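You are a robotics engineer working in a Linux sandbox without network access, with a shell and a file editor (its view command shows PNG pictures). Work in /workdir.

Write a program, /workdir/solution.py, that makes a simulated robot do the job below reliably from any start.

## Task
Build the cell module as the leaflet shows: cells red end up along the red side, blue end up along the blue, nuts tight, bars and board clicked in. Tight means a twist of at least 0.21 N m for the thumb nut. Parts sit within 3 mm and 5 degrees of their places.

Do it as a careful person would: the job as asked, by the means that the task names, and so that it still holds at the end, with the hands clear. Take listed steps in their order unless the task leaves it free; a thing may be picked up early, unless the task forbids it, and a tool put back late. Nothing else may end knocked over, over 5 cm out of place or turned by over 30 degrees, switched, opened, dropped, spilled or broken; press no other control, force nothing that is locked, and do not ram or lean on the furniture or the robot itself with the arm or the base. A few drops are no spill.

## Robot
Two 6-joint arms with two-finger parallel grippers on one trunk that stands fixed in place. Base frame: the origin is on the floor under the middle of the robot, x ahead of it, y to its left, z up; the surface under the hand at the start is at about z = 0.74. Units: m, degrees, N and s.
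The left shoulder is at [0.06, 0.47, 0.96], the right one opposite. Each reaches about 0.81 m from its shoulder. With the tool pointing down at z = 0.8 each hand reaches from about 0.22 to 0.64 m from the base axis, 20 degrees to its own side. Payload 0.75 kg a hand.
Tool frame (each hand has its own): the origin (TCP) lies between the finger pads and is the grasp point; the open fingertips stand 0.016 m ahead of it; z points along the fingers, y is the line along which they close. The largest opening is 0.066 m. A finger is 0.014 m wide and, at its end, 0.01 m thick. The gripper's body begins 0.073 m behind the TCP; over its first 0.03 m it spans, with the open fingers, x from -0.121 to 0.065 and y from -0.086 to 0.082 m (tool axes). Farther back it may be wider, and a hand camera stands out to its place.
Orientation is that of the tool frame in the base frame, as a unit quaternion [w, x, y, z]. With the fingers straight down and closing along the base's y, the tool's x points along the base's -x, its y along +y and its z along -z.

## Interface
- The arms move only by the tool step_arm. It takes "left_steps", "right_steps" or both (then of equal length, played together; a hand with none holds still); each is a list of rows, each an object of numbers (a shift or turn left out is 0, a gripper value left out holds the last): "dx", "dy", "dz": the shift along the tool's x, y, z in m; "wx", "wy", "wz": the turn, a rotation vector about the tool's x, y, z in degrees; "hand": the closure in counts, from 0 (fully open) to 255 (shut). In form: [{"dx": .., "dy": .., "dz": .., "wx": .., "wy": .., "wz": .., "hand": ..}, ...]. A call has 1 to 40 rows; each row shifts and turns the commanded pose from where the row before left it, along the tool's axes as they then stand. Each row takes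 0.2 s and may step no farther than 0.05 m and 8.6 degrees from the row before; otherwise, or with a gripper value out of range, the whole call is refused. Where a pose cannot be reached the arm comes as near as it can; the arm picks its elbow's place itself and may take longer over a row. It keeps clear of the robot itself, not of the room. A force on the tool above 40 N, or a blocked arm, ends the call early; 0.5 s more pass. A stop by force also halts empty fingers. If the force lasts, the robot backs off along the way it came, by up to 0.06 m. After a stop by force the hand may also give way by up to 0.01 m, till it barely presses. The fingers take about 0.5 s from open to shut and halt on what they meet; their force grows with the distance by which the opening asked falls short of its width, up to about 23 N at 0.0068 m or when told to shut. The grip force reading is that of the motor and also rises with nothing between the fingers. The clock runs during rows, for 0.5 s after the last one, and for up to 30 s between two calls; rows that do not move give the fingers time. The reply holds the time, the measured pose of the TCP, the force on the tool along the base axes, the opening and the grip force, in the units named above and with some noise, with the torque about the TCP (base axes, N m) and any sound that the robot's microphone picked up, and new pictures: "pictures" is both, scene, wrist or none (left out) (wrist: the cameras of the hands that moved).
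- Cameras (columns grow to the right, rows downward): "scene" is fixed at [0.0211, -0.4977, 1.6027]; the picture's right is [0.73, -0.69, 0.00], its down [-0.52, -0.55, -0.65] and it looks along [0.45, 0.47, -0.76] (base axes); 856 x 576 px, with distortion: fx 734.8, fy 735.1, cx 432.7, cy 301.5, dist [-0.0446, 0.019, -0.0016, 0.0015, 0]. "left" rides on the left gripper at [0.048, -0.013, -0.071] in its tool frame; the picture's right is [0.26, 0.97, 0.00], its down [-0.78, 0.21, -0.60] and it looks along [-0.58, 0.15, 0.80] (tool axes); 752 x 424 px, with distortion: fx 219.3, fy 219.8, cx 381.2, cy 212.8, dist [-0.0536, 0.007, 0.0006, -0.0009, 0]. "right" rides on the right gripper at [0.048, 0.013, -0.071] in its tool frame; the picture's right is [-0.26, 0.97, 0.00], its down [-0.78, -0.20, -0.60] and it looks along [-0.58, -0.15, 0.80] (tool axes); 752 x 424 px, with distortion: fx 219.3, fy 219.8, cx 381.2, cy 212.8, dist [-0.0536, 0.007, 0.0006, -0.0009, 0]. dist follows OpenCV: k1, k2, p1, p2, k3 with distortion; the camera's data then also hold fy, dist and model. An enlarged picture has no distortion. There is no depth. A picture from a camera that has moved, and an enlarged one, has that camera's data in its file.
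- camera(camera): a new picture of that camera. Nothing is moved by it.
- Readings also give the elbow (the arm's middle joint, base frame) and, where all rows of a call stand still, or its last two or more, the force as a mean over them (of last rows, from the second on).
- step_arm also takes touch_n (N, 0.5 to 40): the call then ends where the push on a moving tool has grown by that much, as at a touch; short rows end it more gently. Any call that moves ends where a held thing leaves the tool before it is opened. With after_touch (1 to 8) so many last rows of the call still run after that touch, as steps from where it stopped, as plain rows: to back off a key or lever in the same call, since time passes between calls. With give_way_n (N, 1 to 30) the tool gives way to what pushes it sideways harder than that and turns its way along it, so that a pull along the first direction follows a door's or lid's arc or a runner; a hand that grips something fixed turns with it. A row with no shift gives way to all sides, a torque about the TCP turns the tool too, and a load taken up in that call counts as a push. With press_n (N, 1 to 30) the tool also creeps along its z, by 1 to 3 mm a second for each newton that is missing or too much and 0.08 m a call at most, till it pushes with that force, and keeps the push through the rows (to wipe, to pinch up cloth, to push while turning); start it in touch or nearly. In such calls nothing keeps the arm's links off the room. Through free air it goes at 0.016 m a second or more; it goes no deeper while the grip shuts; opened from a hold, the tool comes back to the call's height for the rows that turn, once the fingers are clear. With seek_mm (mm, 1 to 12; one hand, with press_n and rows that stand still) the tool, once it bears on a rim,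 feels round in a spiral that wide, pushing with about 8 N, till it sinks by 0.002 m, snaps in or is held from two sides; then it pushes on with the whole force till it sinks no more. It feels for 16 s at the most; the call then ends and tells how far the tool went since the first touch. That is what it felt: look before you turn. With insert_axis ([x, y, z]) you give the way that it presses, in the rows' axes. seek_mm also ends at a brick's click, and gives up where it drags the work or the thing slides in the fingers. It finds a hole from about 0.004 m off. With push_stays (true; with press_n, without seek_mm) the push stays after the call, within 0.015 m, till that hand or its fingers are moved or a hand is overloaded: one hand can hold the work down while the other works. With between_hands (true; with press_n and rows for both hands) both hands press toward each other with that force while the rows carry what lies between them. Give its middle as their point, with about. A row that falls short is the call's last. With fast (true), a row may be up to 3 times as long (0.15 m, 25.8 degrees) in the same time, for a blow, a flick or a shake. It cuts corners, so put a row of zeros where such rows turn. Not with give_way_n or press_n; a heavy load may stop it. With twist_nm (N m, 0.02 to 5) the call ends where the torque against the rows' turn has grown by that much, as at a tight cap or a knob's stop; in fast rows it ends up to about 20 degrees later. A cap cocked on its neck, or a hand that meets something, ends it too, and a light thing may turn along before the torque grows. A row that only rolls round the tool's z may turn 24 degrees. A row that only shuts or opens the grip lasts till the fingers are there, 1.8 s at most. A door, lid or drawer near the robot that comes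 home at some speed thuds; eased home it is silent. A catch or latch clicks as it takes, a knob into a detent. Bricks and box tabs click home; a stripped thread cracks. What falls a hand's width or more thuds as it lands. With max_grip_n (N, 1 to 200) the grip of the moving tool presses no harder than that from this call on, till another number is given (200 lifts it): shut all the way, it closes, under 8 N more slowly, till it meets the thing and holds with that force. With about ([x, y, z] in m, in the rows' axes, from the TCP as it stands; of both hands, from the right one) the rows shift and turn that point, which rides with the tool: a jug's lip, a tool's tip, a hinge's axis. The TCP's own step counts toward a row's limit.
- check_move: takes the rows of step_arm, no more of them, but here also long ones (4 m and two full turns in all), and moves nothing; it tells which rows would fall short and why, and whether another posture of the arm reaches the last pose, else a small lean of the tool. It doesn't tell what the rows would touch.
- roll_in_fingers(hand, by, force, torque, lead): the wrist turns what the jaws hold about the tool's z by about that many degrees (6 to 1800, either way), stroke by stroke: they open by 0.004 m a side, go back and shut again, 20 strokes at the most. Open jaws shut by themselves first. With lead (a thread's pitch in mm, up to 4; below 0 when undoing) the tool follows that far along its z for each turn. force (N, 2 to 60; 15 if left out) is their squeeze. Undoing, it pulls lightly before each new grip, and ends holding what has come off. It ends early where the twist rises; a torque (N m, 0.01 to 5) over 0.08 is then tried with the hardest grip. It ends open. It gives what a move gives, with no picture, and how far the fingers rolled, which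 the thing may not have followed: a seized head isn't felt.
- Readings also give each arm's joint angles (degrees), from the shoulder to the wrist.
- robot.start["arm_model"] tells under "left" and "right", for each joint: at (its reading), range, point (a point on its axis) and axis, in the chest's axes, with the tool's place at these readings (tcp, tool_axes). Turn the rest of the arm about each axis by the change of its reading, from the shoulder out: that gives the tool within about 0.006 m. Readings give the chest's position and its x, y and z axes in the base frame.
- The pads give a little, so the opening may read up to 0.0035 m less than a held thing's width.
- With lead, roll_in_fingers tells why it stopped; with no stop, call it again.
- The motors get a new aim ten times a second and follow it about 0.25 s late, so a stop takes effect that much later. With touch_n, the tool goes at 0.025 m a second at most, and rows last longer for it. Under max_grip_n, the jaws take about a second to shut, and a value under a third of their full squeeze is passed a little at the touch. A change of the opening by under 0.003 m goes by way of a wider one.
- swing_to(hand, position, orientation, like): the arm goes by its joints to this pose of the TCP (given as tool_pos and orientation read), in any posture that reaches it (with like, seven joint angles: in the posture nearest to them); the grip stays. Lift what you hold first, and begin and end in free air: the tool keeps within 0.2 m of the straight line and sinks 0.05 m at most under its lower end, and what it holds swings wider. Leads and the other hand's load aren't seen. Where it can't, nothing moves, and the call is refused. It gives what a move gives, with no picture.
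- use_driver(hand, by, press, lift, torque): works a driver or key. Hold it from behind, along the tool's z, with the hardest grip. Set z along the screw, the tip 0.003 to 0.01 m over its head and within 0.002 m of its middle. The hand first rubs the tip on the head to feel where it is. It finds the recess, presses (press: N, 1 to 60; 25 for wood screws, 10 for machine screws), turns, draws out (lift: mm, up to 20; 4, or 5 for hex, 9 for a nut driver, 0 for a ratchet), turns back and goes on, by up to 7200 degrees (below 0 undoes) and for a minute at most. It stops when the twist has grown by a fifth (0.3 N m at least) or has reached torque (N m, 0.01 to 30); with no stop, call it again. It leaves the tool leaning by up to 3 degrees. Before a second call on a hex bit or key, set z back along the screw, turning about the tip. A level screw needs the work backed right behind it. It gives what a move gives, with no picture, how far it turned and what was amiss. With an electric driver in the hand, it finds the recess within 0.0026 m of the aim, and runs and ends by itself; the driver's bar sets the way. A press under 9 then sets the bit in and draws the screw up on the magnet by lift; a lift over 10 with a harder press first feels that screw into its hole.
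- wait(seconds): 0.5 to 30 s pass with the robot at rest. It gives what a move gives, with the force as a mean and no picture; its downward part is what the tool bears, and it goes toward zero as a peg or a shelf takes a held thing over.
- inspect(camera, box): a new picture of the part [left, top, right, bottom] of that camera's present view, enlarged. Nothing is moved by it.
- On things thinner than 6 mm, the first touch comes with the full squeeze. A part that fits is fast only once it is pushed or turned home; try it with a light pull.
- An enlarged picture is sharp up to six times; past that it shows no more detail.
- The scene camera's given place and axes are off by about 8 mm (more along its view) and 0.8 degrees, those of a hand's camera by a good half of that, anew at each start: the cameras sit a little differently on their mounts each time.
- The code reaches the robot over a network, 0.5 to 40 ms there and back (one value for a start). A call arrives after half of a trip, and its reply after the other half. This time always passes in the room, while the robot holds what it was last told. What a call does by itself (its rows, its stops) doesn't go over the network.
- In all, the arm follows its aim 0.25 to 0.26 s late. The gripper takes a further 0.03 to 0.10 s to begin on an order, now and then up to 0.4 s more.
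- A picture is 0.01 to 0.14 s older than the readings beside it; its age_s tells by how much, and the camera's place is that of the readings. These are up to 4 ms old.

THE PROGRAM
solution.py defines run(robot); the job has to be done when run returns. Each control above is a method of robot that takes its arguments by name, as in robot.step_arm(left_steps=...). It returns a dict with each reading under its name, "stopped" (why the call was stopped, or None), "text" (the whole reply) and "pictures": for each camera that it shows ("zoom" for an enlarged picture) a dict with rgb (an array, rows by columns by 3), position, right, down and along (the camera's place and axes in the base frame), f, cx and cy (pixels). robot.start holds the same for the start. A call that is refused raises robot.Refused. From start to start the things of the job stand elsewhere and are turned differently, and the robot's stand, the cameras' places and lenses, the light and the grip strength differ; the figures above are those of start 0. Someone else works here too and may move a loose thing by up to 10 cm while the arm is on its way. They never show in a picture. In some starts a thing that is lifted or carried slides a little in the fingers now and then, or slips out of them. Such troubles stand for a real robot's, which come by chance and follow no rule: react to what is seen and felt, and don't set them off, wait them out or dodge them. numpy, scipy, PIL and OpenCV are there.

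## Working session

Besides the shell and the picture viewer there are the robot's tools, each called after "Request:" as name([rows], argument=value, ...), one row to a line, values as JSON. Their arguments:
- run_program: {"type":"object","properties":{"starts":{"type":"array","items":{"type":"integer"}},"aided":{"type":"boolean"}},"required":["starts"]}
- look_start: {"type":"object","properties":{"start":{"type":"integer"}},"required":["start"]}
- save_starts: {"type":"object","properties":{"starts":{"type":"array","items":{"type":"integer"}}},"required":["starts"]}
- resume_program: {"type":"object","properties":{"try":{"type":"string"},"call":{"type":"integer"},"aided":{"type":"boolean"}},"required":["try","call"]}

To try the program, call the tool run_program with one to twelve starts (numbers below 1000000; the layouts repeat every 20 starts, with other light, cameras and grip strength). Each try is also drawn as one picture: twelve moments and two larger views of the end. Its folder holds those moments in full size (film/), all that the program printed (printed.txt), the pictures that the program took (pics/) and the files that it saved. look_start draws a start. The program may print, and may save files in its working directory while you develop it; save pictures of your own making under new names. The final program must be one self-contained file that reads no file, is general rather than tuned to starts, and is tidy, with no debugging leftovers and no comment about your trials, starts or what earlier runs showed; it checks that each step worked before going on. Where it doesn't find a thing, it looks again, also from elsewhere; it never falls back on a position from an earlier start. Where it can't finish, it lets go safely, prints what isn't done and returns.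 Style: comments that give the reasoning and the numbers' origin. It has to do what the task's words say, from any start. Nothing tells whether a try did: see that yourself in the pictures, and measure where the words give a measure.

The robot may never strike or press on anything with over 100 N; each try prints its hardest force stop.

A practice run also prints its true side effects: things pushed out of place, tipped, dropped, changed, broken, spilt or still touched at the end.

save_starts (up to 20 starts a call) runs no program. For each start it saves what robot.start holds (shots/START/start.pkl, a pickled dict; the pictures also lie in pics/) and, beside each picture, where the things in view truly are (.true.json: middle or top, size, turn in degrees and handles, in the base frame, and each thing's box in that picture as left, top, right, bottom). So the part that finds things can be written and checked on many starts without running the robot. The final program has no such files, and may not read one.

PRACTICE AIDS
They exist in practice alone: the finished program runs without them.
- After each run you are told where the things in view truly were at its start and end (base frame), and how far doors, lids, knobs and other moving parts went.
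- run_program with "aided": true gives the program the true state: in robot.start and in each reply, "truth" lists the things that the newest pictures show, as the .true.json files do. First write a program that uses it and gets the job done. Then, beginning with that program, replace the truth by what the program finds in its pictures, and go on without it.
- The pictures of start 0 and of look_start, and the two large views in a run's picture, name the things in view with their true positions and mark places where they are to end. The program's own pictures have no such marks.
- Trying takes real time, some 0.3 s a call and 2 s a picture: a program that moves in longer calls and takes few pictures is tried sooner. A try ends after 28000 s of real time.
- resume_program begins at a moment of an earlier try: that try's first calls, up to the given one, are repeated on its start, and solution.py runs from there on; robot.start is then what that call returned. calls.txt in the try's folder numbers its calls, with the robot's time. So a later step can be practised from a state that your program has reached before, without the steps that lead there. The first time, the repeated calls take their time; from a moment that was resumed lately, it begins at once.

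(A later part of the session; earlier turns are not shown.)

View /workdir/v/a.png

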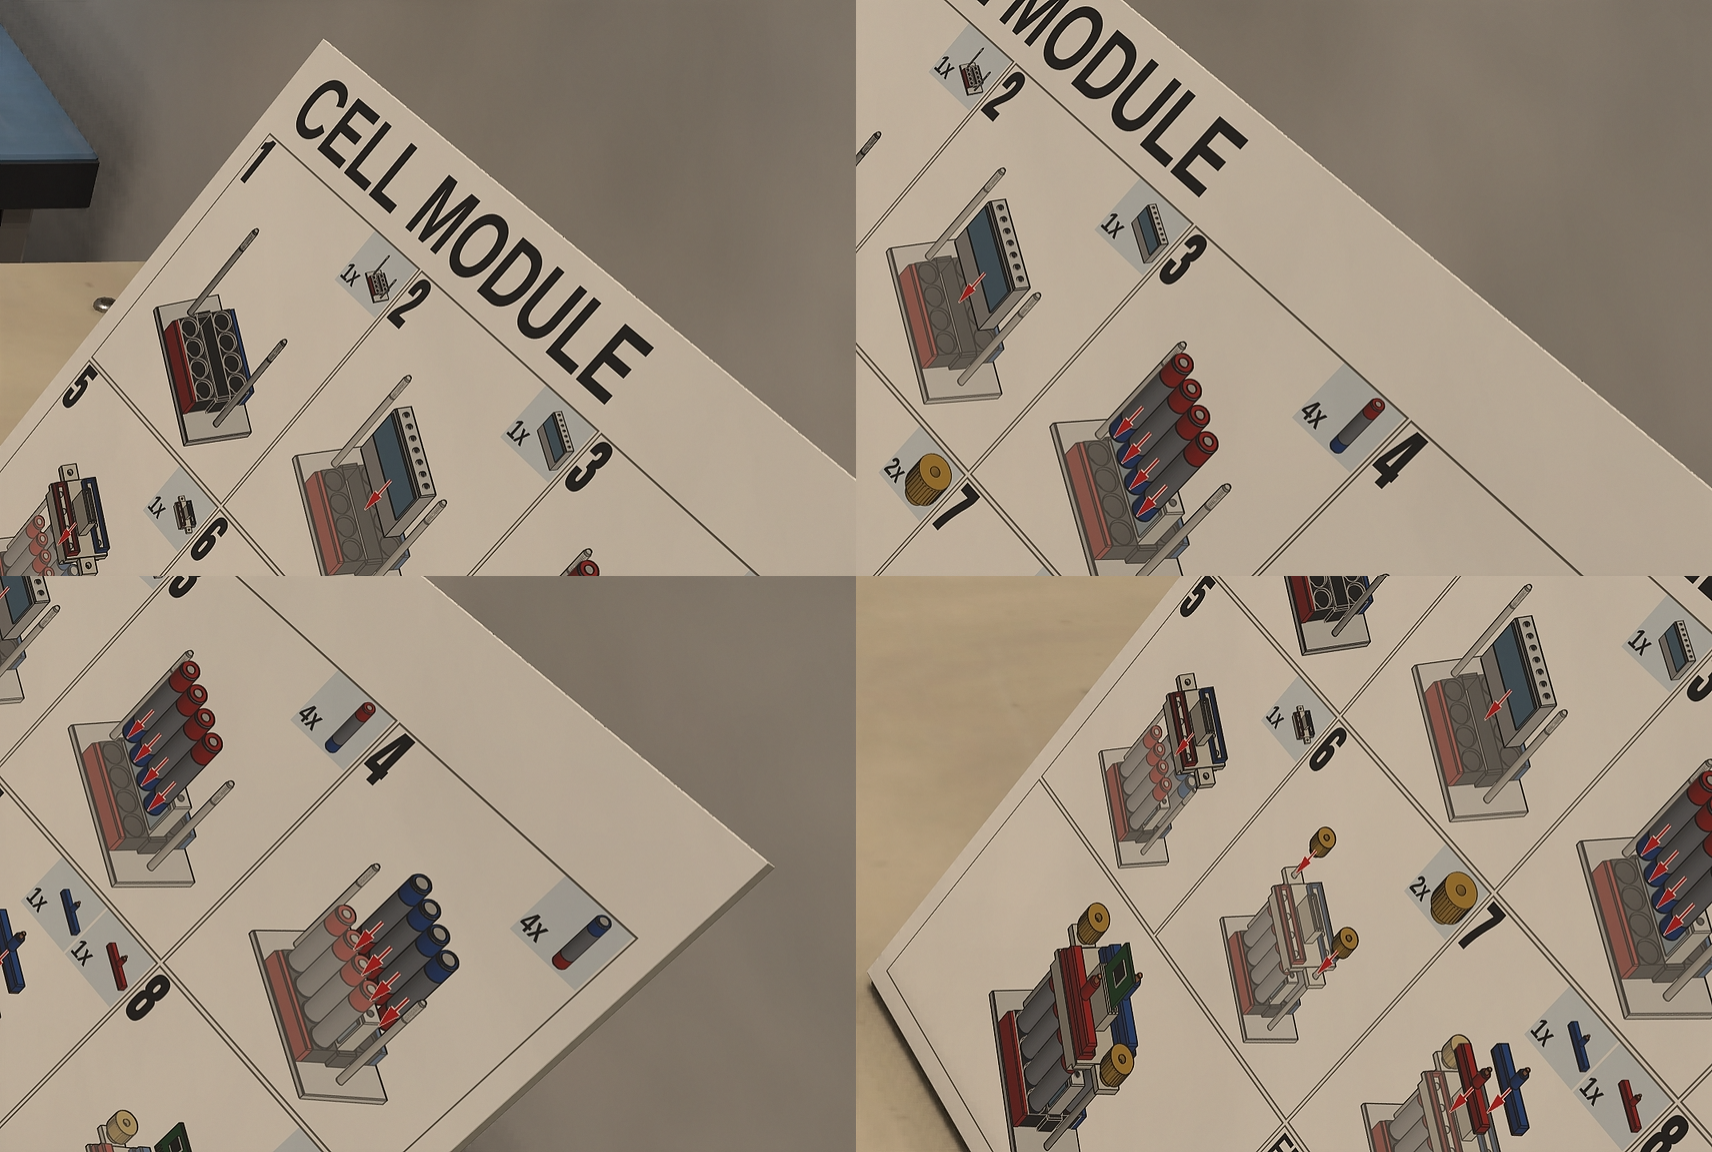

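View /workdir/v/b.png

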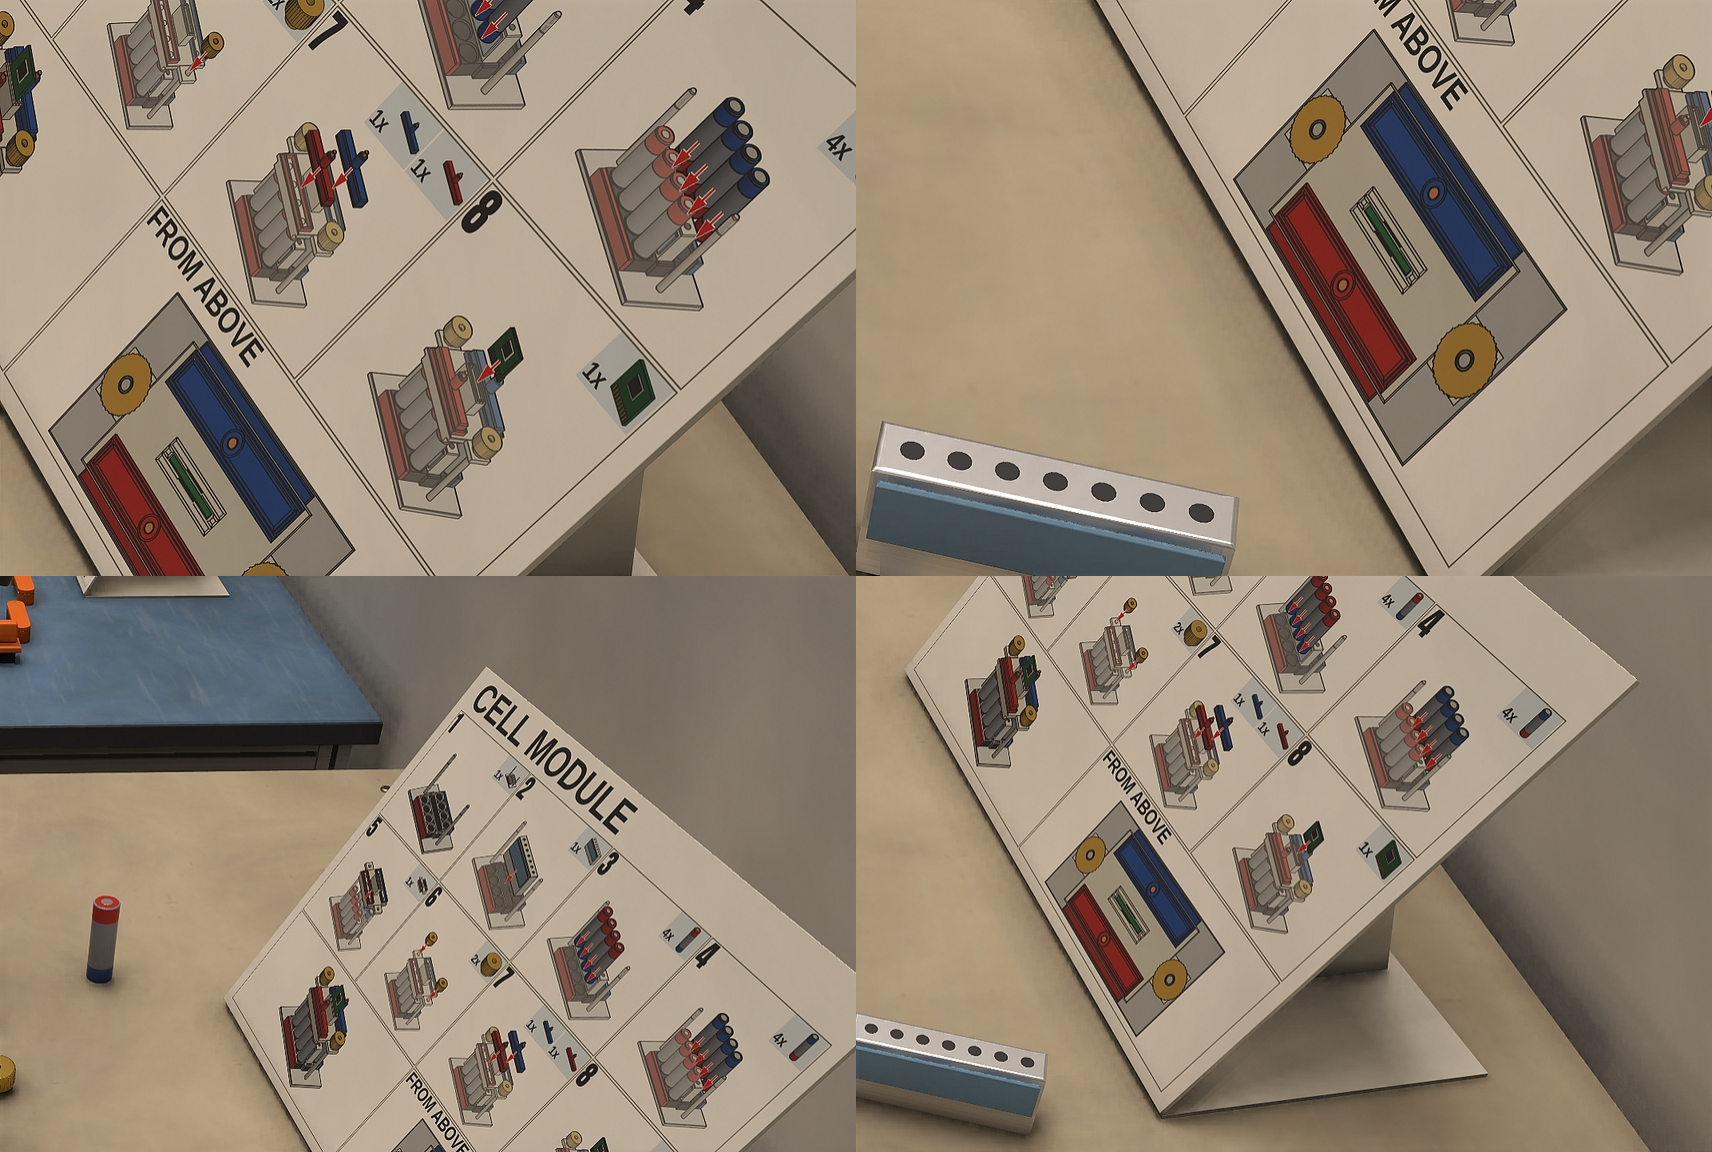

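View /workdir/v/c.png

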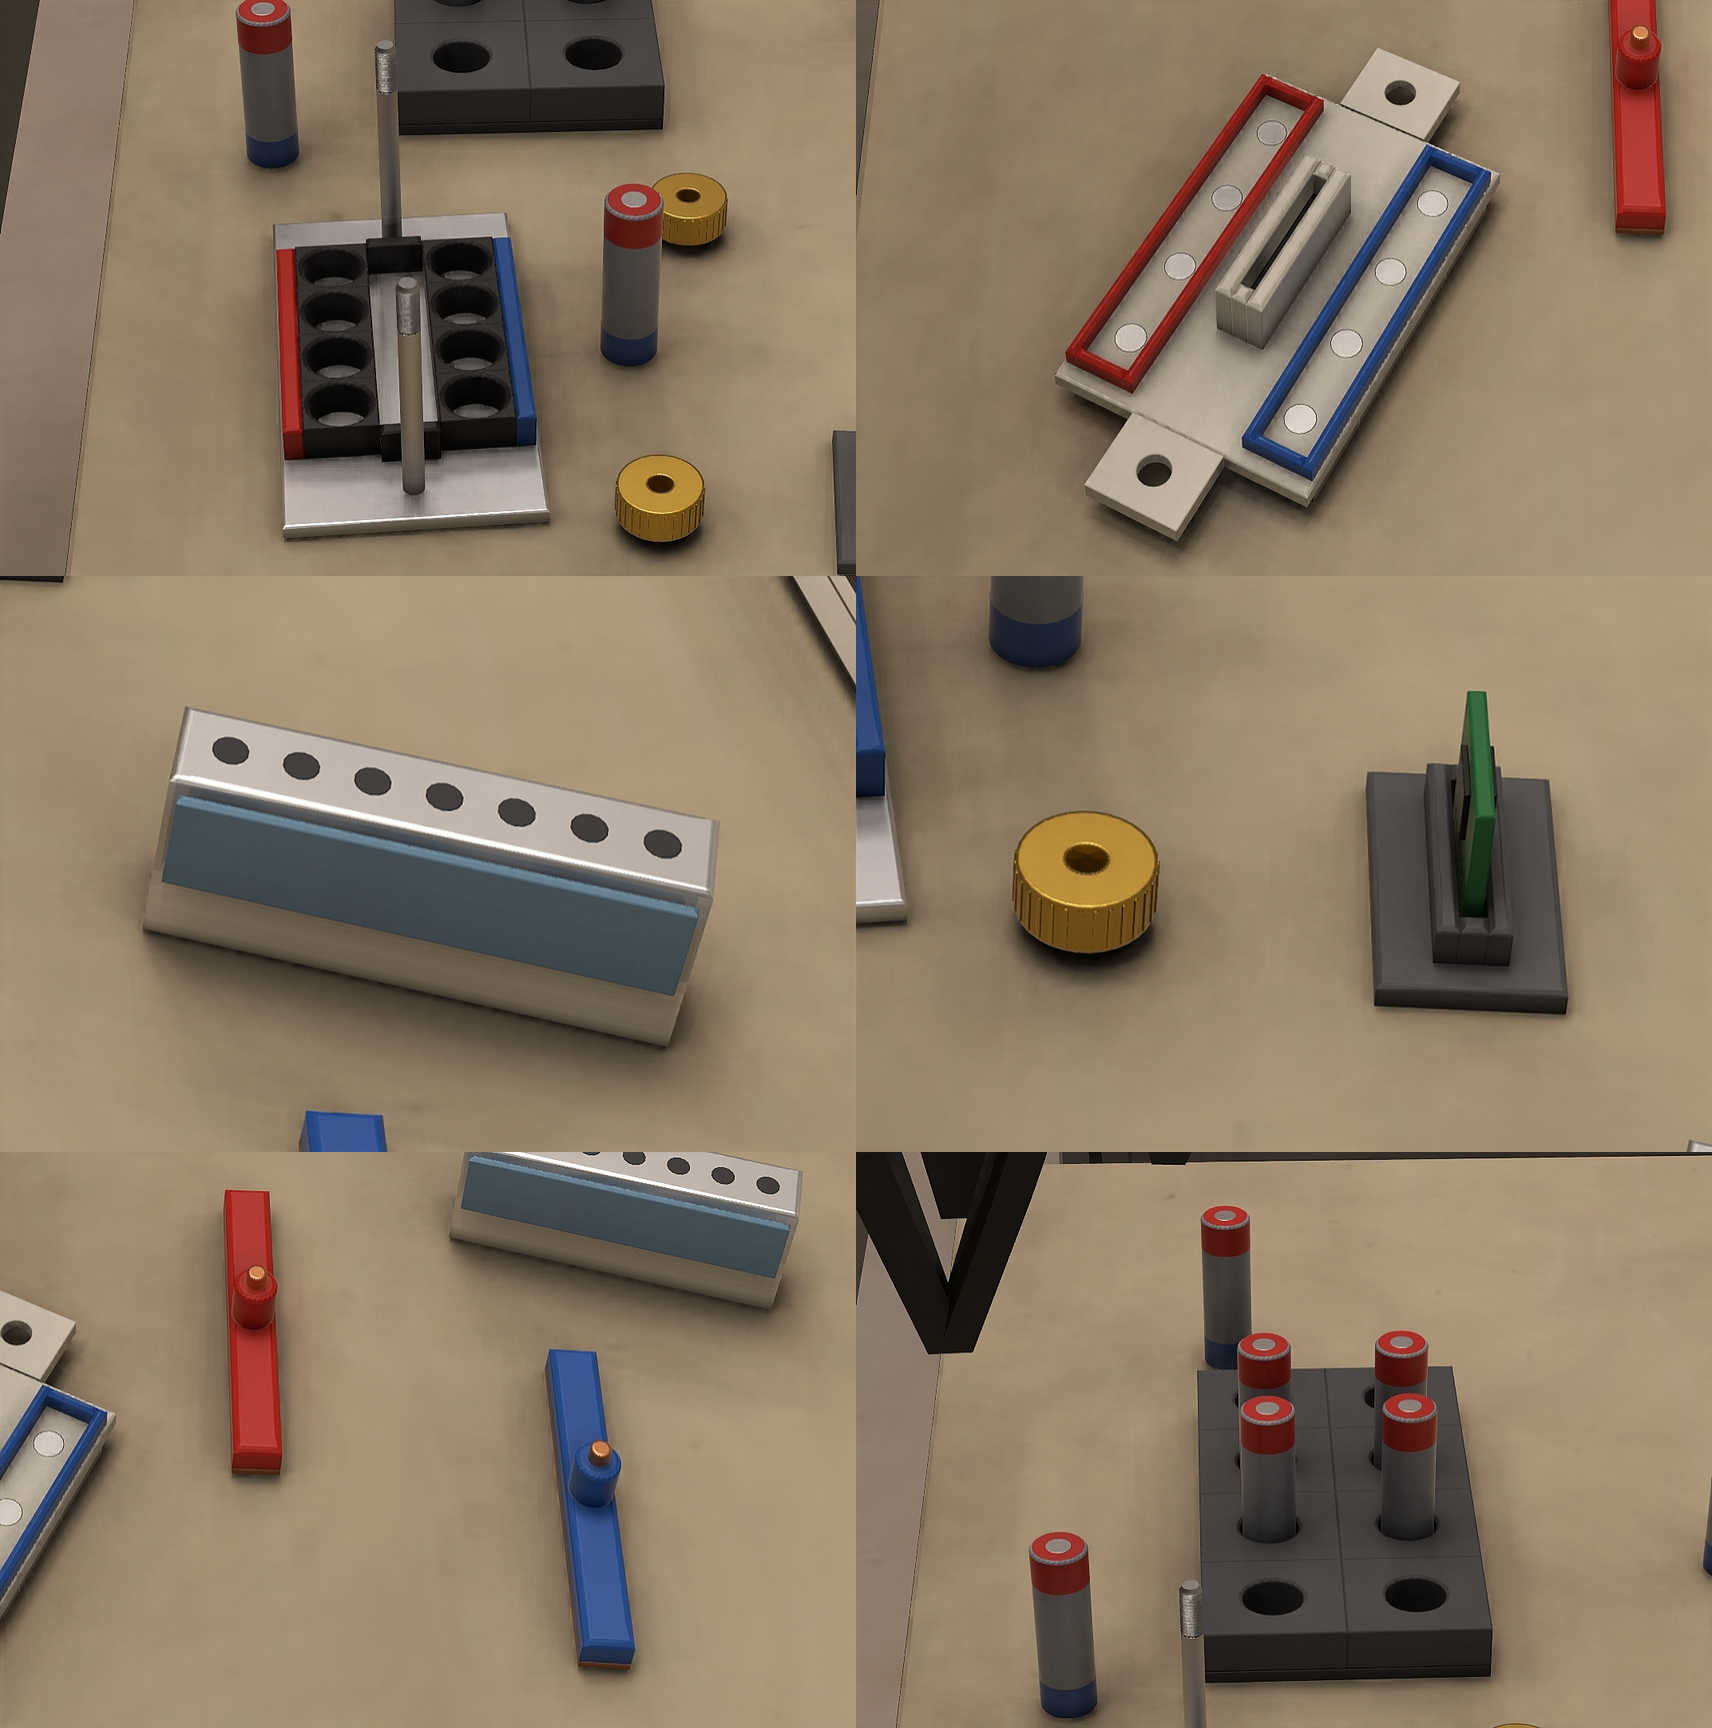

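```bash
cd /workdir; mkdir -p dev
python3 - <<'E'
import pickle,json,numpy as np
np.set_printoptions(precision=4,suppress=True,linewidth=200)
from scipy.spatial.transform import Rotation as Ro
L=np.array([.06,.47]);R=np.array([.06,-.47])
for i in range(20):
    T=json.load(open(f'shots/{i}/pics/000_scene.true.json'))['things']
    out=[]
    for t in T:
        c=np.array(t['centre'][:2]);l=np.linalg.norm(c-L);r=np.linalg.norm(c-R)
        n=t['name'].split();n=n[0][:3] if n[0] not in('round','thumb') else n[1][:4]
        if n=='bla' or n=='coo': out.append(f"{n} L{l:.2f} R{r:.2f}")
        elif n=='cell':
            if l>.57: out.append(f"{n} L{l:.2f} R{r:.2f}")
        elif r>.57: out.append(f"{n} R{r:.2f}"+(f" L{l:.2f}" if l<r+.05 else ''))
    print(i,len(T),'; '.join(out))
# zero-config model
for i in (0,1,2,7):
  s=pickle.load(open(f'shots/{i}/start.pkl','rb'))
  for side in('left','right'):
    m=s['arm_model'][side];P=np.array(m['point']);A=np.array(m['axis']);q=np.radians(m['at']);tcp=np.array(m['tcp']);ax=np.array(m['tool_axes']).T
    for j in range(6,-1,-1):
        if j==2: continue
        r=Ro.from_rotvec(-q[j]*A[j]).as_matrix()
        tcp=P[j]+r@(tcp-P[j]);ax=r@ax
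        for k in range(j+1,7): P[k]=P[j]+r@(P[k]-P[j]);A[k]=r@A[k]
    if i in (0,7): print(i,side,'\n',np.hstack([P,A]),tcp,ax.ravel())
    p=s['pictures'][side];Rt=Ro.from_quat(np.roll(s[side+'_orientation'],-1)).as_matrix()
    print(side,Rt.T@(p['position']-s[side+'_tool_pos']),Rt.T@p['along'],p['dist'],p['cx'],p['cy'])
E
```

```text
0 16 bla L0.59 R0.52; cell L0.67 R0.63; coo L0.59 R0.74
1 16 bla L0.50 R0.58; coo L0.81 R0.58; nut R0.71 L0.51; gre R0.62 L0.66
2 16 bla L0.67 R0.54; cell L0.61 R0.68; cell L0.64 R0.91; cell L0.83 R0.75; coo L0.64 R0.82; nut R0.70 L0.75; nut R0.60; gre R0.60
3 16 bla L0.72 R0.44; cell L0.78 R0.66; coo L0.63 R0.74; nut R0.58; nut R0.61; gre R0.63
4 16 bla L0.53 R0.62; cell L0.58 R0.75; coo L0.63 R0.50; nut R0.58; nut R0.70; gre R0.74 L0.69
5 16 bla L0.65 R0.48; cell L0.57 R0.71; coo L0.68 R0.72; nut R0.58; blu R0.61; gre R0.60
6 16 bla L0.71 R0.51; cell L0.72 R0.68; coo L1.00 R0.55; nut R0.57; nut R0.59; gre R0.65
7 16 bla L0.64 R0.50; cell L0.69 R0.70; coo L0.78 R0.61
8 16 bla L0.64 R0.53; cell L0.69 R0.68; coo L0.56 R0.84; gre R0.66
9 16 bla L0.59 R0.47; cell L0.58 R0.85; cell L0.78 R0.46; coo L0.63 R0.69; nut R0.58; gre R0.62
10 16 bla L0.66 R0.48; cell L0.69 R0.70; coo L0.62 R0.63; nut R0.61; gre R0.59
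11 16 bla L0.63 R0.53; cell L0.58 R0.71; coo L0.69 R0.70; nut R0.66; gre R0.62
12 16 bla L0.63 R0.44; coo L0.68 R0.70; nut R0.61; blu R0.59; gre R0.58
13 16 bla L0.53 R0.62; cell L0.63 R0.70; coo L0.69 R0.77; nut R0.61; blu R0.65; gre R0.69
14 16 bla L0.63 R0.51; cell L0.65 R0.65; coo L0.64 R0.73; nut R0.63; gre R0.70
15 16 bla L0.59 R0.50; cell L0.69 R0.53; coo L0.64 R0.84; nut R0.58; gre R0.65
16 16 bla L0.59 R0.50; coo L0.64 R0.80; gre R0.69 L0.69
17 16 bla L0.65 R0.45; coo L0.72 R0.62; gre R0.57
18 16 bla L0.69 R0.46; cell L0.59 R0.71; cell L0.57 R0.83; cell L0.60 R0.79; cell L0.59 R0.59; coo L0.72 R0.69; nut R0.60; gre R0.59
19 16 bla L0.64 R0.49; cell L0.58 R0.73; coo L0.39 R0.66; blu R0.58; gre R0.69 L0.71
0 left 
 [[ 0.06    0.47   -0.048   0.      0.     -1.    ]
 [ 0.06    0.47    0.      0.0001  1.      0.    ]
 [ 0.06    0.47    0.      0.      0.      0.    ]
 [ 0.1196  0.4699  0.3     0.0001  1.      0.    ]
 [ 0.1196  0.47    0.5     0.     -0.     -1.    ]
 [ 0.1195  0.47    0.6     0.      1.     -0.    ]
 [ 0.1196  0.47    0.7047  0.     -0.     -1.    ]] [0.1195 0.47   0.7997] [ 1.      0.0008 -0.0008 -0.0008  1.      0.      0.0008 -0.      1.    ]
left [ 0.0478 -0.0122 -0.0712] [-0.5772  0.1549  0.8018] [-0.0536  0.007   0.0006 -0.0009  0.    ] 381.2 212.8
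0 right 
 [[ 0.06   -0.47   -0.0481  0.      0.      1.    ]
 [ 0.06   -0.47    0.      0.      1.      0.    ]
 [ 0.06   -0.47    0.      0.      0.      0.    ]
 [ 0.1196 -0.4701  0.2999  0.      1.      0.    ]
 [ 0.1196 -0.4701  0.5     0.0001 -0.      1.    ]
 [ 0.1196 -0.47    0.5999  0.      1.      0.    ]
 [ 0.1195 -0.47    0.7047  0.0002 -0.      1.    ]] [ 0.1194 -0.4701  0.7997] [ 1.     -0.0009 -0.0006  0.0008  1.     -0.      0.0007 -0.      1.    ]
right [ 0.0477  0.0136 -0.0701] [-0.5778 -0.1517  0.8019] [-0.0536  0.007   0.0006 -0.0009  0.    ] 381.2 212.8
left [ 0.0476 -0.0131 -0.0712] [-0.5761  0.1549  0.8026] [-0.0536  0.007   0.0006 -0.0009  0.    ] 381.2 212.8
right [ 0.0476  0.0119 -0.0703] [-0.5783 -0.1506  0.8018] [-0.0536  0.007   0.0006 -0.0009  0.    ] 381.2 212.8
left [ 0.0487 -0.0133 -0.0714] [-0.5755  0.1524  0.8035] [-0.0536  0.007   0.0006 -0.0009  0.    ] 381.2 212.8
right [ 0.0493  0.0124 -0.0699] [-0.577  -0.1533  0.8023] [-0.0536  0.007   0.0006 -0.0009  0.    ] 381.2 212.8
7 left 
 [[ 0.06    0.47   -0.0481  0.      0.     -1.    ]
 [ 0.06    0.47    0.      0.0001  1.      0.    ]
 [ 0.06    0.47    0.      0.      0.      0.    ]
 [ 0.1195  0.47    0.3     0.0001  1.     -0.    ]
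 [ 0.1195  0.47    0.5    -0.0001  0.     -1.    ]
 [ 0.1196  0.47    0.6     0.0001  1.      0.    ]
 [ 0.1196  0.47    0.7047 -0.     -0.     -1.    ]] [0.1195 0.47   0.7998] [ 1.      0.001  -0.0008 -0.0009  1.      0.      0.0007  0.      1.    ]
left [ 0.0481 -0.0114 -0.0712] [-0.5782  0.1546  0.8011] [-0.0536  0.007   0.0006 -0.0009  0.    ] 381.2 212.8
7 right 
 [[ 0.06   -0.47   -0.048   0.      0.      1.    ]
 [ 0.06   -0.47    0.     -0.0001  1.      0.    ]
 [ 0.06   -0.47    0.      0.      0.      0.    ]
 [ 0.1195 -0.47    0.3    -0.0001  1.     -0.    ]
 [ 0.1195 -0.47    0.5001  0.     -0.0001  1.    ]
 [ 0.1195 -0.47    0.6001 -0.0001  1.      0.    ]
 [ 0.1195 -0.47    0.7048  0.     -0.0001  1.    ]] [ 0.1195 -0.47    0.7998] [ 1.     -0.0009 -0.0008  0.0009  1.     -0.0001  0.0008  0.      1.    ]
right [ 0.0477  0.0139 -0.0701] [-0.5781 -0.1515  0.8018] [-0.0536  0.007   0.0006 -0.0009  0.    ] 381.2 212.8
```

```bash
cd /workdir; cat > dev/kin.py <<'E'
import numpy as np
from scipy.spatial.transform import Rotation as Ro
np.set_printoptions(precision=4,suppress=True,linewidth=200)
def rv(v): return Ro.from_rotvec(v).as_matrix()
def lg(R): return Ro.from_matrix(R).as_rotvec()
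def T(R=np.eye(3),p=(0,0,0)):
    M=np.eye(4);M[:3,:3]=R;M[:3,3]=p;return M
def Rz(a): return rv([0,0,a])
def Ry(a): return rv([0,a,0])
def Rx(a): return rv([a,0,0])
inv=np.linalg.inv
DOWN=np.diag([-1.,1,-1])
SH={'left':np.array([.06,.47,.96]),'right':np.array([.06,-.47,.96])}
SG={'left':np.array([-1,1,1,-1,1,-1.]),'right':np.ones(6)}
def fk(side,q,all=False):
    M=T(Rz(q[0]),SH[side]);F=[M]
    M=M@T(Ry(q[1]));F.append(M)
    M=M@T(Ry(q[2]),[.05955,0,.3]);F.append(M)
    M=M@T(Rz(q[3]),[0,0,.2]);F.append(M)
    M=M@T(Ry(q[4]),[0,0,.1]);F.append(M)
    M=M@T(Rz(q[5]),[0,0,.1047]);F.append(M)
    M=M@T(p=[0,0,.095]);F.append(M)
    return F if all else M
def ik(side,M,flip=False):
    w=M[:3,3]-.1997*M[:3,2]-SH[side]
    q1=np.arctan2(w[1],w[0]);r=np.hypot(w[0],w[1]);d=np.hypot(r,w[2])
    a=np.hypot(.05955,.3);b=.3;o=np.arctan2(.05955,.3)
    c=(d*d-a*a-b*b)/(2*a*b)
    if abs(c)>1: return None
    e=np.arccos(c)
    q2=np.arctan2(r,w[2])-np.arctan2(b*np.sin(e),a+b*np.cos(e))-o;q3=e+o
    W=(Rz(q1)@Ry(q2+q3)).T@M[:3,:3]
    q5=np.arccos(np.clip(W[2,2],-1,1));q4=np.arctan2(W[1,2],W[0,2]);q6=np.arctan2(W[2,1],-W[2,0])
    q=np.array([q1,q2,q3,q4,q5,q6])
    if flip: q[3]-=np.pi*np.sign(q4);q[4]*=-1;q[5]-=np.pi*np.sign(q6)
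    return q
def pose(r,side): return T(Ro.from_quat(np.roll(r[side+'_orientation'],-1)).as_matrix(),r[side+'_tool_pos'])
def joints(r,side): return np.radians(np.delete(r[side+'_joint angles'],2))*SG[side]
def rows(A,B,step=.03,ang=6,hand=None):
    d=B[:3,3]-A[:3,3];w=lg(A[:3,:3].T@B[:3,:3])
    n=max(1,int(np.ceil(max(np.linalg.norm(d)/step,np.degrees(np.linalg.norm(w))/ang))))
    out=[]
    for i in range(n):
        R=A[:3,:3]@rv(w*i/n);s=R.T@d/n;a=np.degrees(w)/n
        out.append(dict(dx=s[0],dy=s[1],dz=s[2],wx=a[0],wy=a[1],wz=a[2]))
        out[-1]={k:float(v) for k,v in out[-1].items()}
        if hand is not None: out[-1]['hand']=hand
    return out
def tool(side,p,tilt=0,roll=0):
    p=np.array(p,float);az=np.arctan2(*(p-SH[side])[1::-1])
    return T(Rz(az)@Ry(-np.radians(tilt))@DOWN@Rz(np.radians(roll)),p)
E
cat > solution.py <<'E'
import sys,time,pickle
sys.path.insert(0,'/workdir/dev')
from kin import *
def run(robot):
    log=[];cmd={s:pose(robot.start,s) for s in SH}
    def go(s,B,tag='',**k):
        t=time.time()
        r=getattr(robot,'step_arm')(**{s+'_steps':rows(cmd[s],B)},**k);cmd[s]=B
        M=pose(r,s);qc=ik(s,B);qm=ik(s,M)
        print(tag,f"{time.time()-t:.1f}s clk {r['clock']}",(M[:3,3]-B[:3,3])*1000,np.degrees(qm-qc).round(2),r[s+'_ft_force'],r['stopped'])
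        log.append((s,tag,B,{k:v for k,v in r.items() if k!='pictures'}));return r
    s='right'
    r=go(s,cmd[s],'zero');print(r['text'])
    A=tool(s,[.36,-.2,.92])
    go(s,A,'A');go(s,A,'A');r=robot.wait(seconds=2);print(r['text'])
    for ax in range(3):
        for d in [1,2,3,5,8,12,11,9,7,4,0,-4,0]:
            B=A.copy();B[ax,3]+=d/1000;go(s,B,f'ax{ax} {d}')
    for tag,B in [('far',tool(s,[.5,-.12,.9])),('A',A),('tilt',tool(s,[.6,-.1,.9],40)),('A',A),('roll',tool(s,[.36,-.2,.92],0,60)),('A',A)]:
        go(s,B,tag);go(s,B,tag)
    B=tool(s,[.4,-.1,.92]);t=time.time()
    r=robot.swing_to(hand=s,position=list(B[:3,3]),orientation=list(np.roll(Ro.from_matrix(B[:3,:3]).as_quat(),1)));cmd[s]=B
    print(time.time()-t,r['text'],B[:3,3]);go(s,B,'afterswing')
    t=time.time();r=robot.camera(camera=s);print('cam',time.time()-t,r['text'])
    t=time.time();r=robot.inspect(camera=s,box=[200,50,576,262]);print('insp',time.time()-t,r['text'])
    t=time.time();r=robot.step_arm(right_steps=[{'hand':255}],pictures='wrist');print('grip',time.time()-t,r['text'])
    for h in (200,150,100,50):
        r=robot.step_arm(right_steps=[{'hand':h}],pictures='wrist');print(h,r['right_grip_width'],r['right_finger_force'])
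    pickle.dump(log,open('log.pkl','wb'))
E
```

```text
(no output)
```

Request:
run_program(starts=[0])

```text
start 0: the program ran to its end; ended at 61 s after 64 calls; force stops 0; side effects: none; picture: runs/004_start0/film.png
truly, at the start (base frame, m): black cell holder middle [0.356, -0.038, 0.788], turned 84.0 degrees; round cell middle [0.339, 0.288, 0.775], turned 59.0 degrees; round cell middle [0.457, 0.302, 0.78], turned -76.0 degrees; round cell middle [0.469, 0.253, 0.78], turned -76.0 degrees; round cell middle [0.324, 0.088, 0.775], turned -92.0 degrees; round cell middle [0.498, 0.364, 0.78], turned -76.0 degrees; round cell middle [0.51, 0.315, 0.78], turned -76.0 degrees; round cell middle [0.522, 0.267, 0.78], turned -76.0 degrees; round cell middle [0.513, -0.029, 0.775], turned 141.0 degrees; cooling strip middle [0.527, 0.107, 0.762], turned 43.0 degrees; white top holder middle [0.372, -0.243, 0.756], turned -62.0 degrees; thumb nut middle [0.463, -0.114, 0.749], turned 174.0 degrees; red collector bar middle [0.49, -0.405, 0.755], turned 101.0 degrees; thumb nut middle [0.536, -0.279, 0.749], turned -122.0 degrees; blue collector bar middle [0.593, -0.28, 0.755], turned -79.0 degrees; green monitor board middle [0.502, -0.183, 0.764], turned -88.0 degrees
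truly, at the end (base frame, m): black cell holder middle [0.356, -0.038, 0.788], turned 84.0 degrees; round cell middle [0.339, 0.288, 0.775], turned 59.0 degrees; round cell middle [0.457, 0.302, 0.78], turned -76.0 degrees; round cell middle [0.469, 0.253, 0.78], turned -76.0 degrees; round cell middle [0.324, 0.088, 0.775], turned -92.0 degrees; round cell middle [0.498, 0.364, 0.78], turned -76.0 degrees; round cell middle [0.51, 0.315, 0.78], turned -76.0 degrees; round cell middle [0.522, 0.267, 0.78], turned -76.0 degrees; round cell middle [0.513, -0.029, 0.775], turned 141.0 degrees; cooling strip middle [0.527, 0.107, 0.762], turned 43.0 degrees; white top holder middle [0.372, -0.243, 0.756], turned -62.0 degrees; thumb nut middle [0.463, -0.114, 0.749], turned 174.0 degrees; red collector bar middle [0.49, -0.405, 0.755], turned 101.0 degrees; thumb nut middle [0.536, -0.279, 0.749], turned -122.0 degrees; blue collector bar middle [0.593, -0.28, 0.755], turned -79.0 degrees; green monitor board middle [0.502, -0.183, 0.764], turned -88.0 degrees
 1.1] None
A 2.8s clk 45.3 [ 2.1  1.7 -4.5] [-0.08  0.99 -0.52  0.13 -0.15 -0.34] [10.9, 9.3, -1.5] None
A 0.7s clk 46.0 [ 1.6  1.4 -4.6] [-0.03  0.99 -0.5   0.06 -0.02 -0.16] [8.3, 9.2, -3.2] None
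roll 1.6s clk 48.5 [ 0.8  0.4 -4.3] [-0.03  0.91 -0.44 -0.01  0.27 -0.43] [7.2, 7.3, -3.0] None
roll 1.1s clk 49.3 [ 0.8  0.3 -4.3] [-0.04  0.9  -0.42 -0.01  0.26 -0.44] [7.3, 6.0, -3.2] None
A 1.5s clk 51.8 [ 0.1  0.3 -4. ] [-0.05  0.76 -0.28  0.15  0.2   0.19] [3.3, 2.5, -2.0] None
A 0.7s clk 52.6 [ 0.1  0.3 -3.9] [-0.05  0.75 -0.29  0.15  0.22  0.19] [2.7, 2.5, -3.1] None
1.1209182739257812 clock: 53.9
left_tool_pos: [0.3134, 0.1638, 1.1094]
left_orientation: [-0.004, 0.002, 1.0, 0.007]
left_ft_force: [-0.4, -0.1, 0.1]
left_ft_torque: [-0.01, 0.01, -0.04]
left_grip_width: 0.0661
left_finger_force: 0.1
left_joint angles: [50.5, 9.3, 0.0, 68.6, -0.2, 103.0, 50.2]
left_elbow: [0.1279, 0.3862, 1.2451]
right_tool_pos: [0.3972, -0.1036, 0.9125]
right_orientation: [-0.009, -0.402, 0.916, -0.002]
right_ft_force: [-10.5, -12.4, -1.4]
right_ft_torque: [0.17, -0.16, 0.01]
right_grip_width: 0.066
right_finger_force: 0.1
right_joint angles: [47.3, 32.1, 0.0, 71.4, 0.2, 77.6, -0.1]
right_elbow: [0.2011, -0.3146, 1.1825]
chest position: [-0.0002, 0.0, 0.9601]
chest axes: [[1.0, 0.0, 0.0], [0.0, 1.0, 0.0], [0.0, 0.0, 1.0]] [ 0.4  -0.1   0.92]
afterswing 1.2s clk 54.6 [-2.6 -3.4 -7.3] [-0.13  0.22  1.07  0.21 -0.25 -0.14] [-11.5, -12.9, -2.1] None
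cam 1.4068968296051025 taken
insp 1.145219326019287 1.86 times; it has an f, cx and cy of its own
grip 1.8550517559051514 clock: 55.8
left_tool_pos: [0.3134, 0.1638, 1.1094]
left_orientation: [-0.004, 0.002, 1.0, 0.007]
left_ft_force: [1.0, 0.3, 0.1]
left_mean force: [0.22, 0.07, 0.07]
left_ft_torque: [0.01, -0.01, -0.02]
left_grip_width: 0.0661
left_finger_force: 0.1
left_joint angles: [50.5, 9.3, 0.0, 68.6, -0.2, 103.0, 50.2]
left_elbow: [0.1279, 0.3862, 1.2451]
right_tool_pos: [0.3976, -0.103, 0.9125]
right_orientation: [-0.01, -0.402, 0.916, -0.003]
right_ft_force: [-10.7, -11.1, -1.9]
right_mean force: [-10.6, -11.32, -2.07]
right_ft_torque: [0.17, -0.18, 0.01]
right_grip_width: 0.0
right_finger_force: 17.6
right_joint angles: [47.3, 32.4, 0.0, 71.0, 0.2, 77.9, -0.1]
right_elbow: [0.2031, -0.3135, 1.1823]
right joints allow a turn about the tool's z of: [170.0, -170.0]
chest position: [-0.0002, 0.0, 0.9601]
chest axes: [[1.0, 0.0, 0.0], [0.0, 1.0, 0.0], [0.0, 0.0, 1.0]]
200 0.0137 0.0
150 0.0269 0.0
100 0.0402 0.0
50 0.053 0.0
```

```bash
cd /workdir; cat runs/*/printed.txt | tail -n +32 | grep -v '^left_' | cut -c1-200
```

```text
right_ft_torque: [0.25, -0.13, 0.0]
right_grip_width: 0.066
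right_finger_force: 0.1
right_joint angles: [50.6, 9.7, 0.0, 70.4, 0.0, 101.0, 50.3]
right_elbow: [0.1296, -0.3872, 1.2479]
right joints allow a turn about the tool's z of: [120.0, -220.0]
chest position: [-0.0002, 0.0, 0.9601]
chest axes: [[1.0, 0.0, 0.0], [0.0, 1.0, 0.0], [0.0, 0.0, 1.0]]
A 1.9s clk 2.8 [2.5 3.2 7. ] [ 0.08 -0.34 -0.95  0.04  0.42 -0.03] [1.5, 1.7, 4.0] None
A 0.8s clk 3.5 [2.4 3.2 6.5] [ 0.09 -0.31 -0.88  0.04  0.32 -0.03] [2.3, 1.3, 4.9] None
clock: 6.0
right_tool_pos: [0.3621, -0.1973, 0.9259]
right_orientation: [0.006, -0.359, 0.933, 0.002]
right_ft_force: [1.0, 0.2, 3.7]
right_mean force: [1.05, 1.22, 4.57]
right_ft_torque: [-0.2, 0.1, 0.02]
right_grip_width: 0.066
right_finger_force: 0.0
right_joint angles: [42.1, 13.2, 0.0, 98.9, 0.0, 67.1, 0.0]
right_elbow: [0.1535, -0.385, 1.241]
chest position: [-0.0002, 0.0, 0.9601]
chest axes: [[1.0, 0.0, 0.0], [0.0, 1.0, 0.0], [0.0, 0.0, 1.0]]
ax0 1 1.2s clk 6.8 [1.  2.6 5.7] [ 0.19 -0.42 -0.57 -0.04  0.26  0.1 ] [0.3, 1.5, 3.8] None
ax0 2 0.7s clk 7.5 [0.5 2.5 4.7] [ 0.23 -0.42 -0.35 -0.03  0.05  0.03] [-1.3, -0.1, 2.8] None
ax0 3 0.7s clk 8.2 [-0.4  2.2  4.6] [ 0.28 -0.57 -0.12 -0.03 -0.04  0.09] [-1.2, -1.5, 2.7] None
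ax0 5 0.7s clk 9.0 [-1.4  1.   2.7] [ 0.24 -0.48  0.15 -0.02 -0.03  0.04] [-7.1, -5.9, 0.0] None
ax0 8 0.6s clk 9.7 [-2.   0.2  2.1] [ 0.19 -0.54  0.37  0.03 -0.08 -0.03] [-8.9, -9.1, -1.5] None
ax0 12 0.8s clk 10.5 [-2.  -0.3  2. ] [ 0.14 -0.59  0.47  0.03 -0.13  0.02] [-9.8, -8.0, -1.7] None
ax0 11 0.8s clk 11.2 [-0.9 -0.2  2.1] [ 0.05 -0.44  0.23  0.03 -0.04 -0.07] [-5.2, -4.1, -0.2] None
ax0 9 1.2s clk 11.9 [ 1.2 -0.2  2.1] [-0.15 -0.17 -0.18  0.03  0.1  -0.26] [0.1, -1.3, 1.0] None
ax0 7 0.8s clk 12.7 [2.  0.8 0.7] [-0.11  0.15 -0.36  0.03 -0.04 -0.34] [6.1, 5.4, 2.2] None
ax0 4 0.6s clk 13.4 [ 2.5  1.3 -0.5] [-0.1   0.51 -0.65  0.    0.14 -0.41] [9.0, 7.3, 1.2] None
ax0 0 0.7s clk 14.2 [ 1.9  0.5 -3.5] [-0.1   0.87 -0.55 -0.06  0.19 -0.4 ] [10.7, 9.9, -1.2] None
ax0 -4 0.7s clk 14.9 [ 2.1  0.7 -3.6] [-0.14  0.83 -0.47  0.02 -0.   -0.35] [8.9, 8.2, -2.1] None
ax0 0 0.8s clk 15.6 [-2.3  0.2 -3.5] [ 0.24  0.36  0.2  -0.01  0.05  0.04] [-1.4, -1.1, -3.9] None
ax1 1 0.7s clk 16.4 [-2.1 -0.8 -3.4] [ 0.12  0.26  0.32 -0.01  0.03 -0.09] [-3.4, -2.9, -3.7] None
ax1 2 1.2s clk 17.1 [-1.9 -1.4 -2.7] [ 0.04  0.17  0.32 -0.01  0.13 -0.17] [-4.7, -4.4, -3.6] None
ax1 3 0.7s clk 17.9 [-1.7 -2.3 -2.5] [-0.08  0.07  0.41 -0.01  0.13 -0.28] [-5.0, -4.5, -3.9] None
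ax1 5 0.8s clk 18.6 [-1.5 -2.7 -0.9] [-0.13 -0.29  0.61 -0.03 -0.07 -0.33] [-5.9, -6.2, -3.3] None
ax1 8 0.8s clk 19.4 [-0.4 -1.7  0.4] [-0.14 -0.28  0.33  0.   -0.05 -0.35] [-9.5, -8.1, -1.8] None
ax1 12 0.8s clk 20.1 [-1.3 -1.9  1.4] [-0.07 -0.49  0.44  0.    0.05 -0.39] [-8.4, -8.4, -2.1] None
ax1 11 0.8s clk 20.8 [-0.9 -0.5  1.2] [ 0.03 -0.26  0.14  0.    0.12 -0.28] [-5.0, -5.3, -1.7] None
ax1 9 0.8s clk 21.6 [-0.9  1.6  1.2] [ 0.25 -0.01 -0.23  0.    0.24 -0.07] [-0.7, -0.6, 0.0] None
ax1 7 1.3s clk 22.3 [0.5 2.  1.2] [ 0.16  0.21 -0.56  0.    0.35  0.05] [2.0, 1.9, 2.2] None
ax1 4 0.7s clk 23.0 [ 0.8  3.3 -0.3] [ 0.28  0.66 -0.92 -0.02  0.51  0.18] [7.2, 6.7, 2.0] None
ax1 0 0.7s clk 23.8 [ 0.   2.2 -4.2] [ 0.21  1.   -0.6   0.04  0.32  0.1 ] [10.7, 9.5, -1.2] None
ax1 -4 0.7s clk 24.5 [ 0.7  2.5 -3. ] [ 0.19  1.03 -0.89  0.03  0.58 -0.04] [11.0, 10.4, -1.0] None
ax1 0 0.7s clk 25.3 [ 0.7 -1.5 -2.6] [-0.22  0.48 -0.16 -0.01  0.3  -0.42] [1.8, 1.3, -3.0] None
ax2 1 0.7s clk 26.0 [ 0.7 -1.5 -3.5] [-0.22  0.55 -0.07 -0.01  0.14 -0.42] [6.4, 5.4, -2.2] None
ax2 2 0.8s clk 26.8 [ 0.2 -1.4 -4.2] [-0.18  0.61 -0.02  0.03  0.13 -0.4 ] [5.4, 3.9, -3.9] None
ax2 3 1.2s clk 27.5 [ 0.  -1.6 -5.1] [-0.18  0.63  0.14  0.03 -0.05 -0.41] [2.5, 1.9, -5.4] None
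ax2 5 0.8s clk 28.2 [-0.4 -2.1 -7.1] [-0.19  0.82  0.29  0.   -0.12 -0.4 ] [3.3, 3.0, -6.3] None
ax2 8 0.8s clk 29.0 [-1.2 -3.1 -8.5] [-0.22  0.91  0.44  0.02 -0.01 -0.44] [1.0, -0.6, -7.7] None
ax2 12 0.7s clk 29.7 [-1.5 -3.1 -9.4] [-0.21  0.98  0.52  0.06 -0.05 -0.45] [0.0, 0.3, -8.1] None
ax2 11 0.6s clk 30.4 [-1.5 -2.9 -7.9] [-0.17  0.84  0.42  0.02  0.08 -0.39] [2.3, 1.5, -5.1] None
ax2 9 0.8s clk 31.2 [-1.2 -2.6 -5.7] [-0.15  0.69  0.17 -0.03  0.37 -0.46] [2.0, 2.0, -3.1] None
ax2 7 0.7s clk 31.9 [-0.8 -0.7 -3.8] [-0.01  0.52  0.02  0.03  0.18 -0.34] [3.1, 1.9, -1.6] None
ax2 4 1.1s clk 32.7 [ 0.5  0.7 -0.7] [-0.01  0.33 -0.33  0.09  0.22 -0.37] [5.1, 4.5, 1.9] None
ax2 0 0.5s clk 33.4 [1.9 2.1 3.4] [ 0.05  0.02 -0.74 -0.02  0.35 -0.26] [2.8, 3.4, 4.3] None
ax2 -4 0.7s clk 34.1 [1.9 1.9 5.7] [ 0.01 -0.33 -0.7   0.01  0.41 -0.31] [2.8, 1.1, 4.3] None
ax2 0 0.6s clk 34.9 [0.9 1.1 1.2] [ 0.02  0.   -0.25  0.03 -0.01 -0.31] [1.4, -0.2, 1.3] None
far 1.4s clk 36.6 [-0.7  0.   1.8] [ 0.06  0.08 -0.5  -0.03  0.67 -0.23] [-16.6, -13.3, -2.6] None
far 0.7s clk 37.4 [-0.7  0.2  1.9] [ 0.02  0.21 -0.75  0.11  0.87 -0.28] [-14.6, -11.3, -0.8] None
A 2.1s clk 39.1 [ 0.2 -0.3 -4.8] [-0.16  0.89 -0.3   0.24  0.31 -0.21] [10.9, 8.9, -1.6] None
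A 0.8s clk 39.8 [-0.6 -1.  -5.2] [-0.12  0.83 -0.13  0.17  0.34 -0.15] [10.2, 9.7, -1.1] None
tilt 2.5s clk 42.2 [-4.8  1.2 -1.7] [ 0.2  -0.24  0.41  0.75  0.65 -0.58] [-14.0, -10.0, 0.8] None
tilt 0.8s clk 42.9 [-3.7  2.  -1. ] [ 0.25 -0.09  0.09  0.51  0.6  -0.27] [-15.0, -10.7, 1.1] None
A 2.8s clk 45.3 [ 2.1  1.7 -4.5] [-0.08  0.99 -0.52  0.13 -0.15 -0.34] [10.9, 9.3, -1.5] None
A 0.7s clk 46.0 [ 1.6  1.4 -4.6] [-0.03  0.99 -0.5   0.06 -0.02 -0.16] [8.3, 9.2, -3.2] None
roll 1.6s clk 48.5 [ 0.8  0.4 -4.3] [-0.03  0.91 -0.44 -0.01  0.27 -0.43] [7.2, 7.3, -3.0] None
roll 1.1s clk 49.3 [ 0.8  0.3 -4.3] [-0.04  0.9  -0.42 -0.01  0.26 -0.44] [7.3, 6.0, -3.2] None
A 1.5s clk 51.8 [ 0.1  0.3 -4. ] [-0.05  0.76 -0.28  0.15  0.2   0.19] [3.3, 2.5, -2.0] None
A 0.7s clk 52.6 [ 0.1  0.3 -3.9] [-0.05  0.75 -0.29  0.15  0.22  0.19] [2.7, 2.5, -3.1] None
1.1209182739257812 clock: 53.9
right_tool_pos: [0.3972, -0.1036, 0.9125]
right_orientation: [-0.009, -0.402, 0.916, -0.002]
right_ft_force: [-10.5, -12.4, -1.4]
right_ft_torque: [0.17, -0.16, 0.01]
right_grip_width: 0.066
right_finger_force: 0.1
right_joint angles: [47.3, 32.1, 0.0, 71.4, 0.2, 77.6, -0.1]
right_elbow: [0.2011, -0.3146, 1.1825]
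chest position: [-0.0002, 0.0, 0.9601]
chest axes: [[1.0, 0.0, 0.0], [0.0, 1.0, 0.0], [0.0, 0.0, 1.0]] [ 0.4  -0.1   0.92]
afterswing 1.2s clk 54.6 [-2.6 -3.4 -7.3] [-0.13  0.22  1.07  0.21 -0.25 -0.14] [-11.5, -12.9, -2.1] None
cam 1.4068968296051025 taken
insp 1.145219326019287 1.86 times; it has an f, cx and cy of its own
grip 1.8550517559051514 clock: 55.8
right_tool_pos: [0.3976, -0.103, 0.9125]
right_orientation: [-0.01, -0.402, 0.916, -0.003]
right_ft_force: [-10.7, -11.1, -1.9]
right_mean force: [-10.6, -11.32, -2.07]
right_ft_torque: [0.17, -0.18, 0.01]
right_grip_width: 0.0
right_finger_force: 17.6
right_joint angles: [47.3, 32.4, 0.0, 71.0, 0.2, 77.9, -0.1]
right_elbow: [0.2031, -0.3135, 1.1823]
right joints allow a turn about the tool's z of: [170.0, -170.0]
chest position: [-0.0002, 0.0, 0.9601]
chest axes: [[1.0, 0.0, 0.0], [0.0, 1.0, 0.0], [0.0, 0.0, 1.0]]
200 0.0137 0.0
150 0.0269 0.0
100 0.0402 0.0
50 0.053 0.0
```

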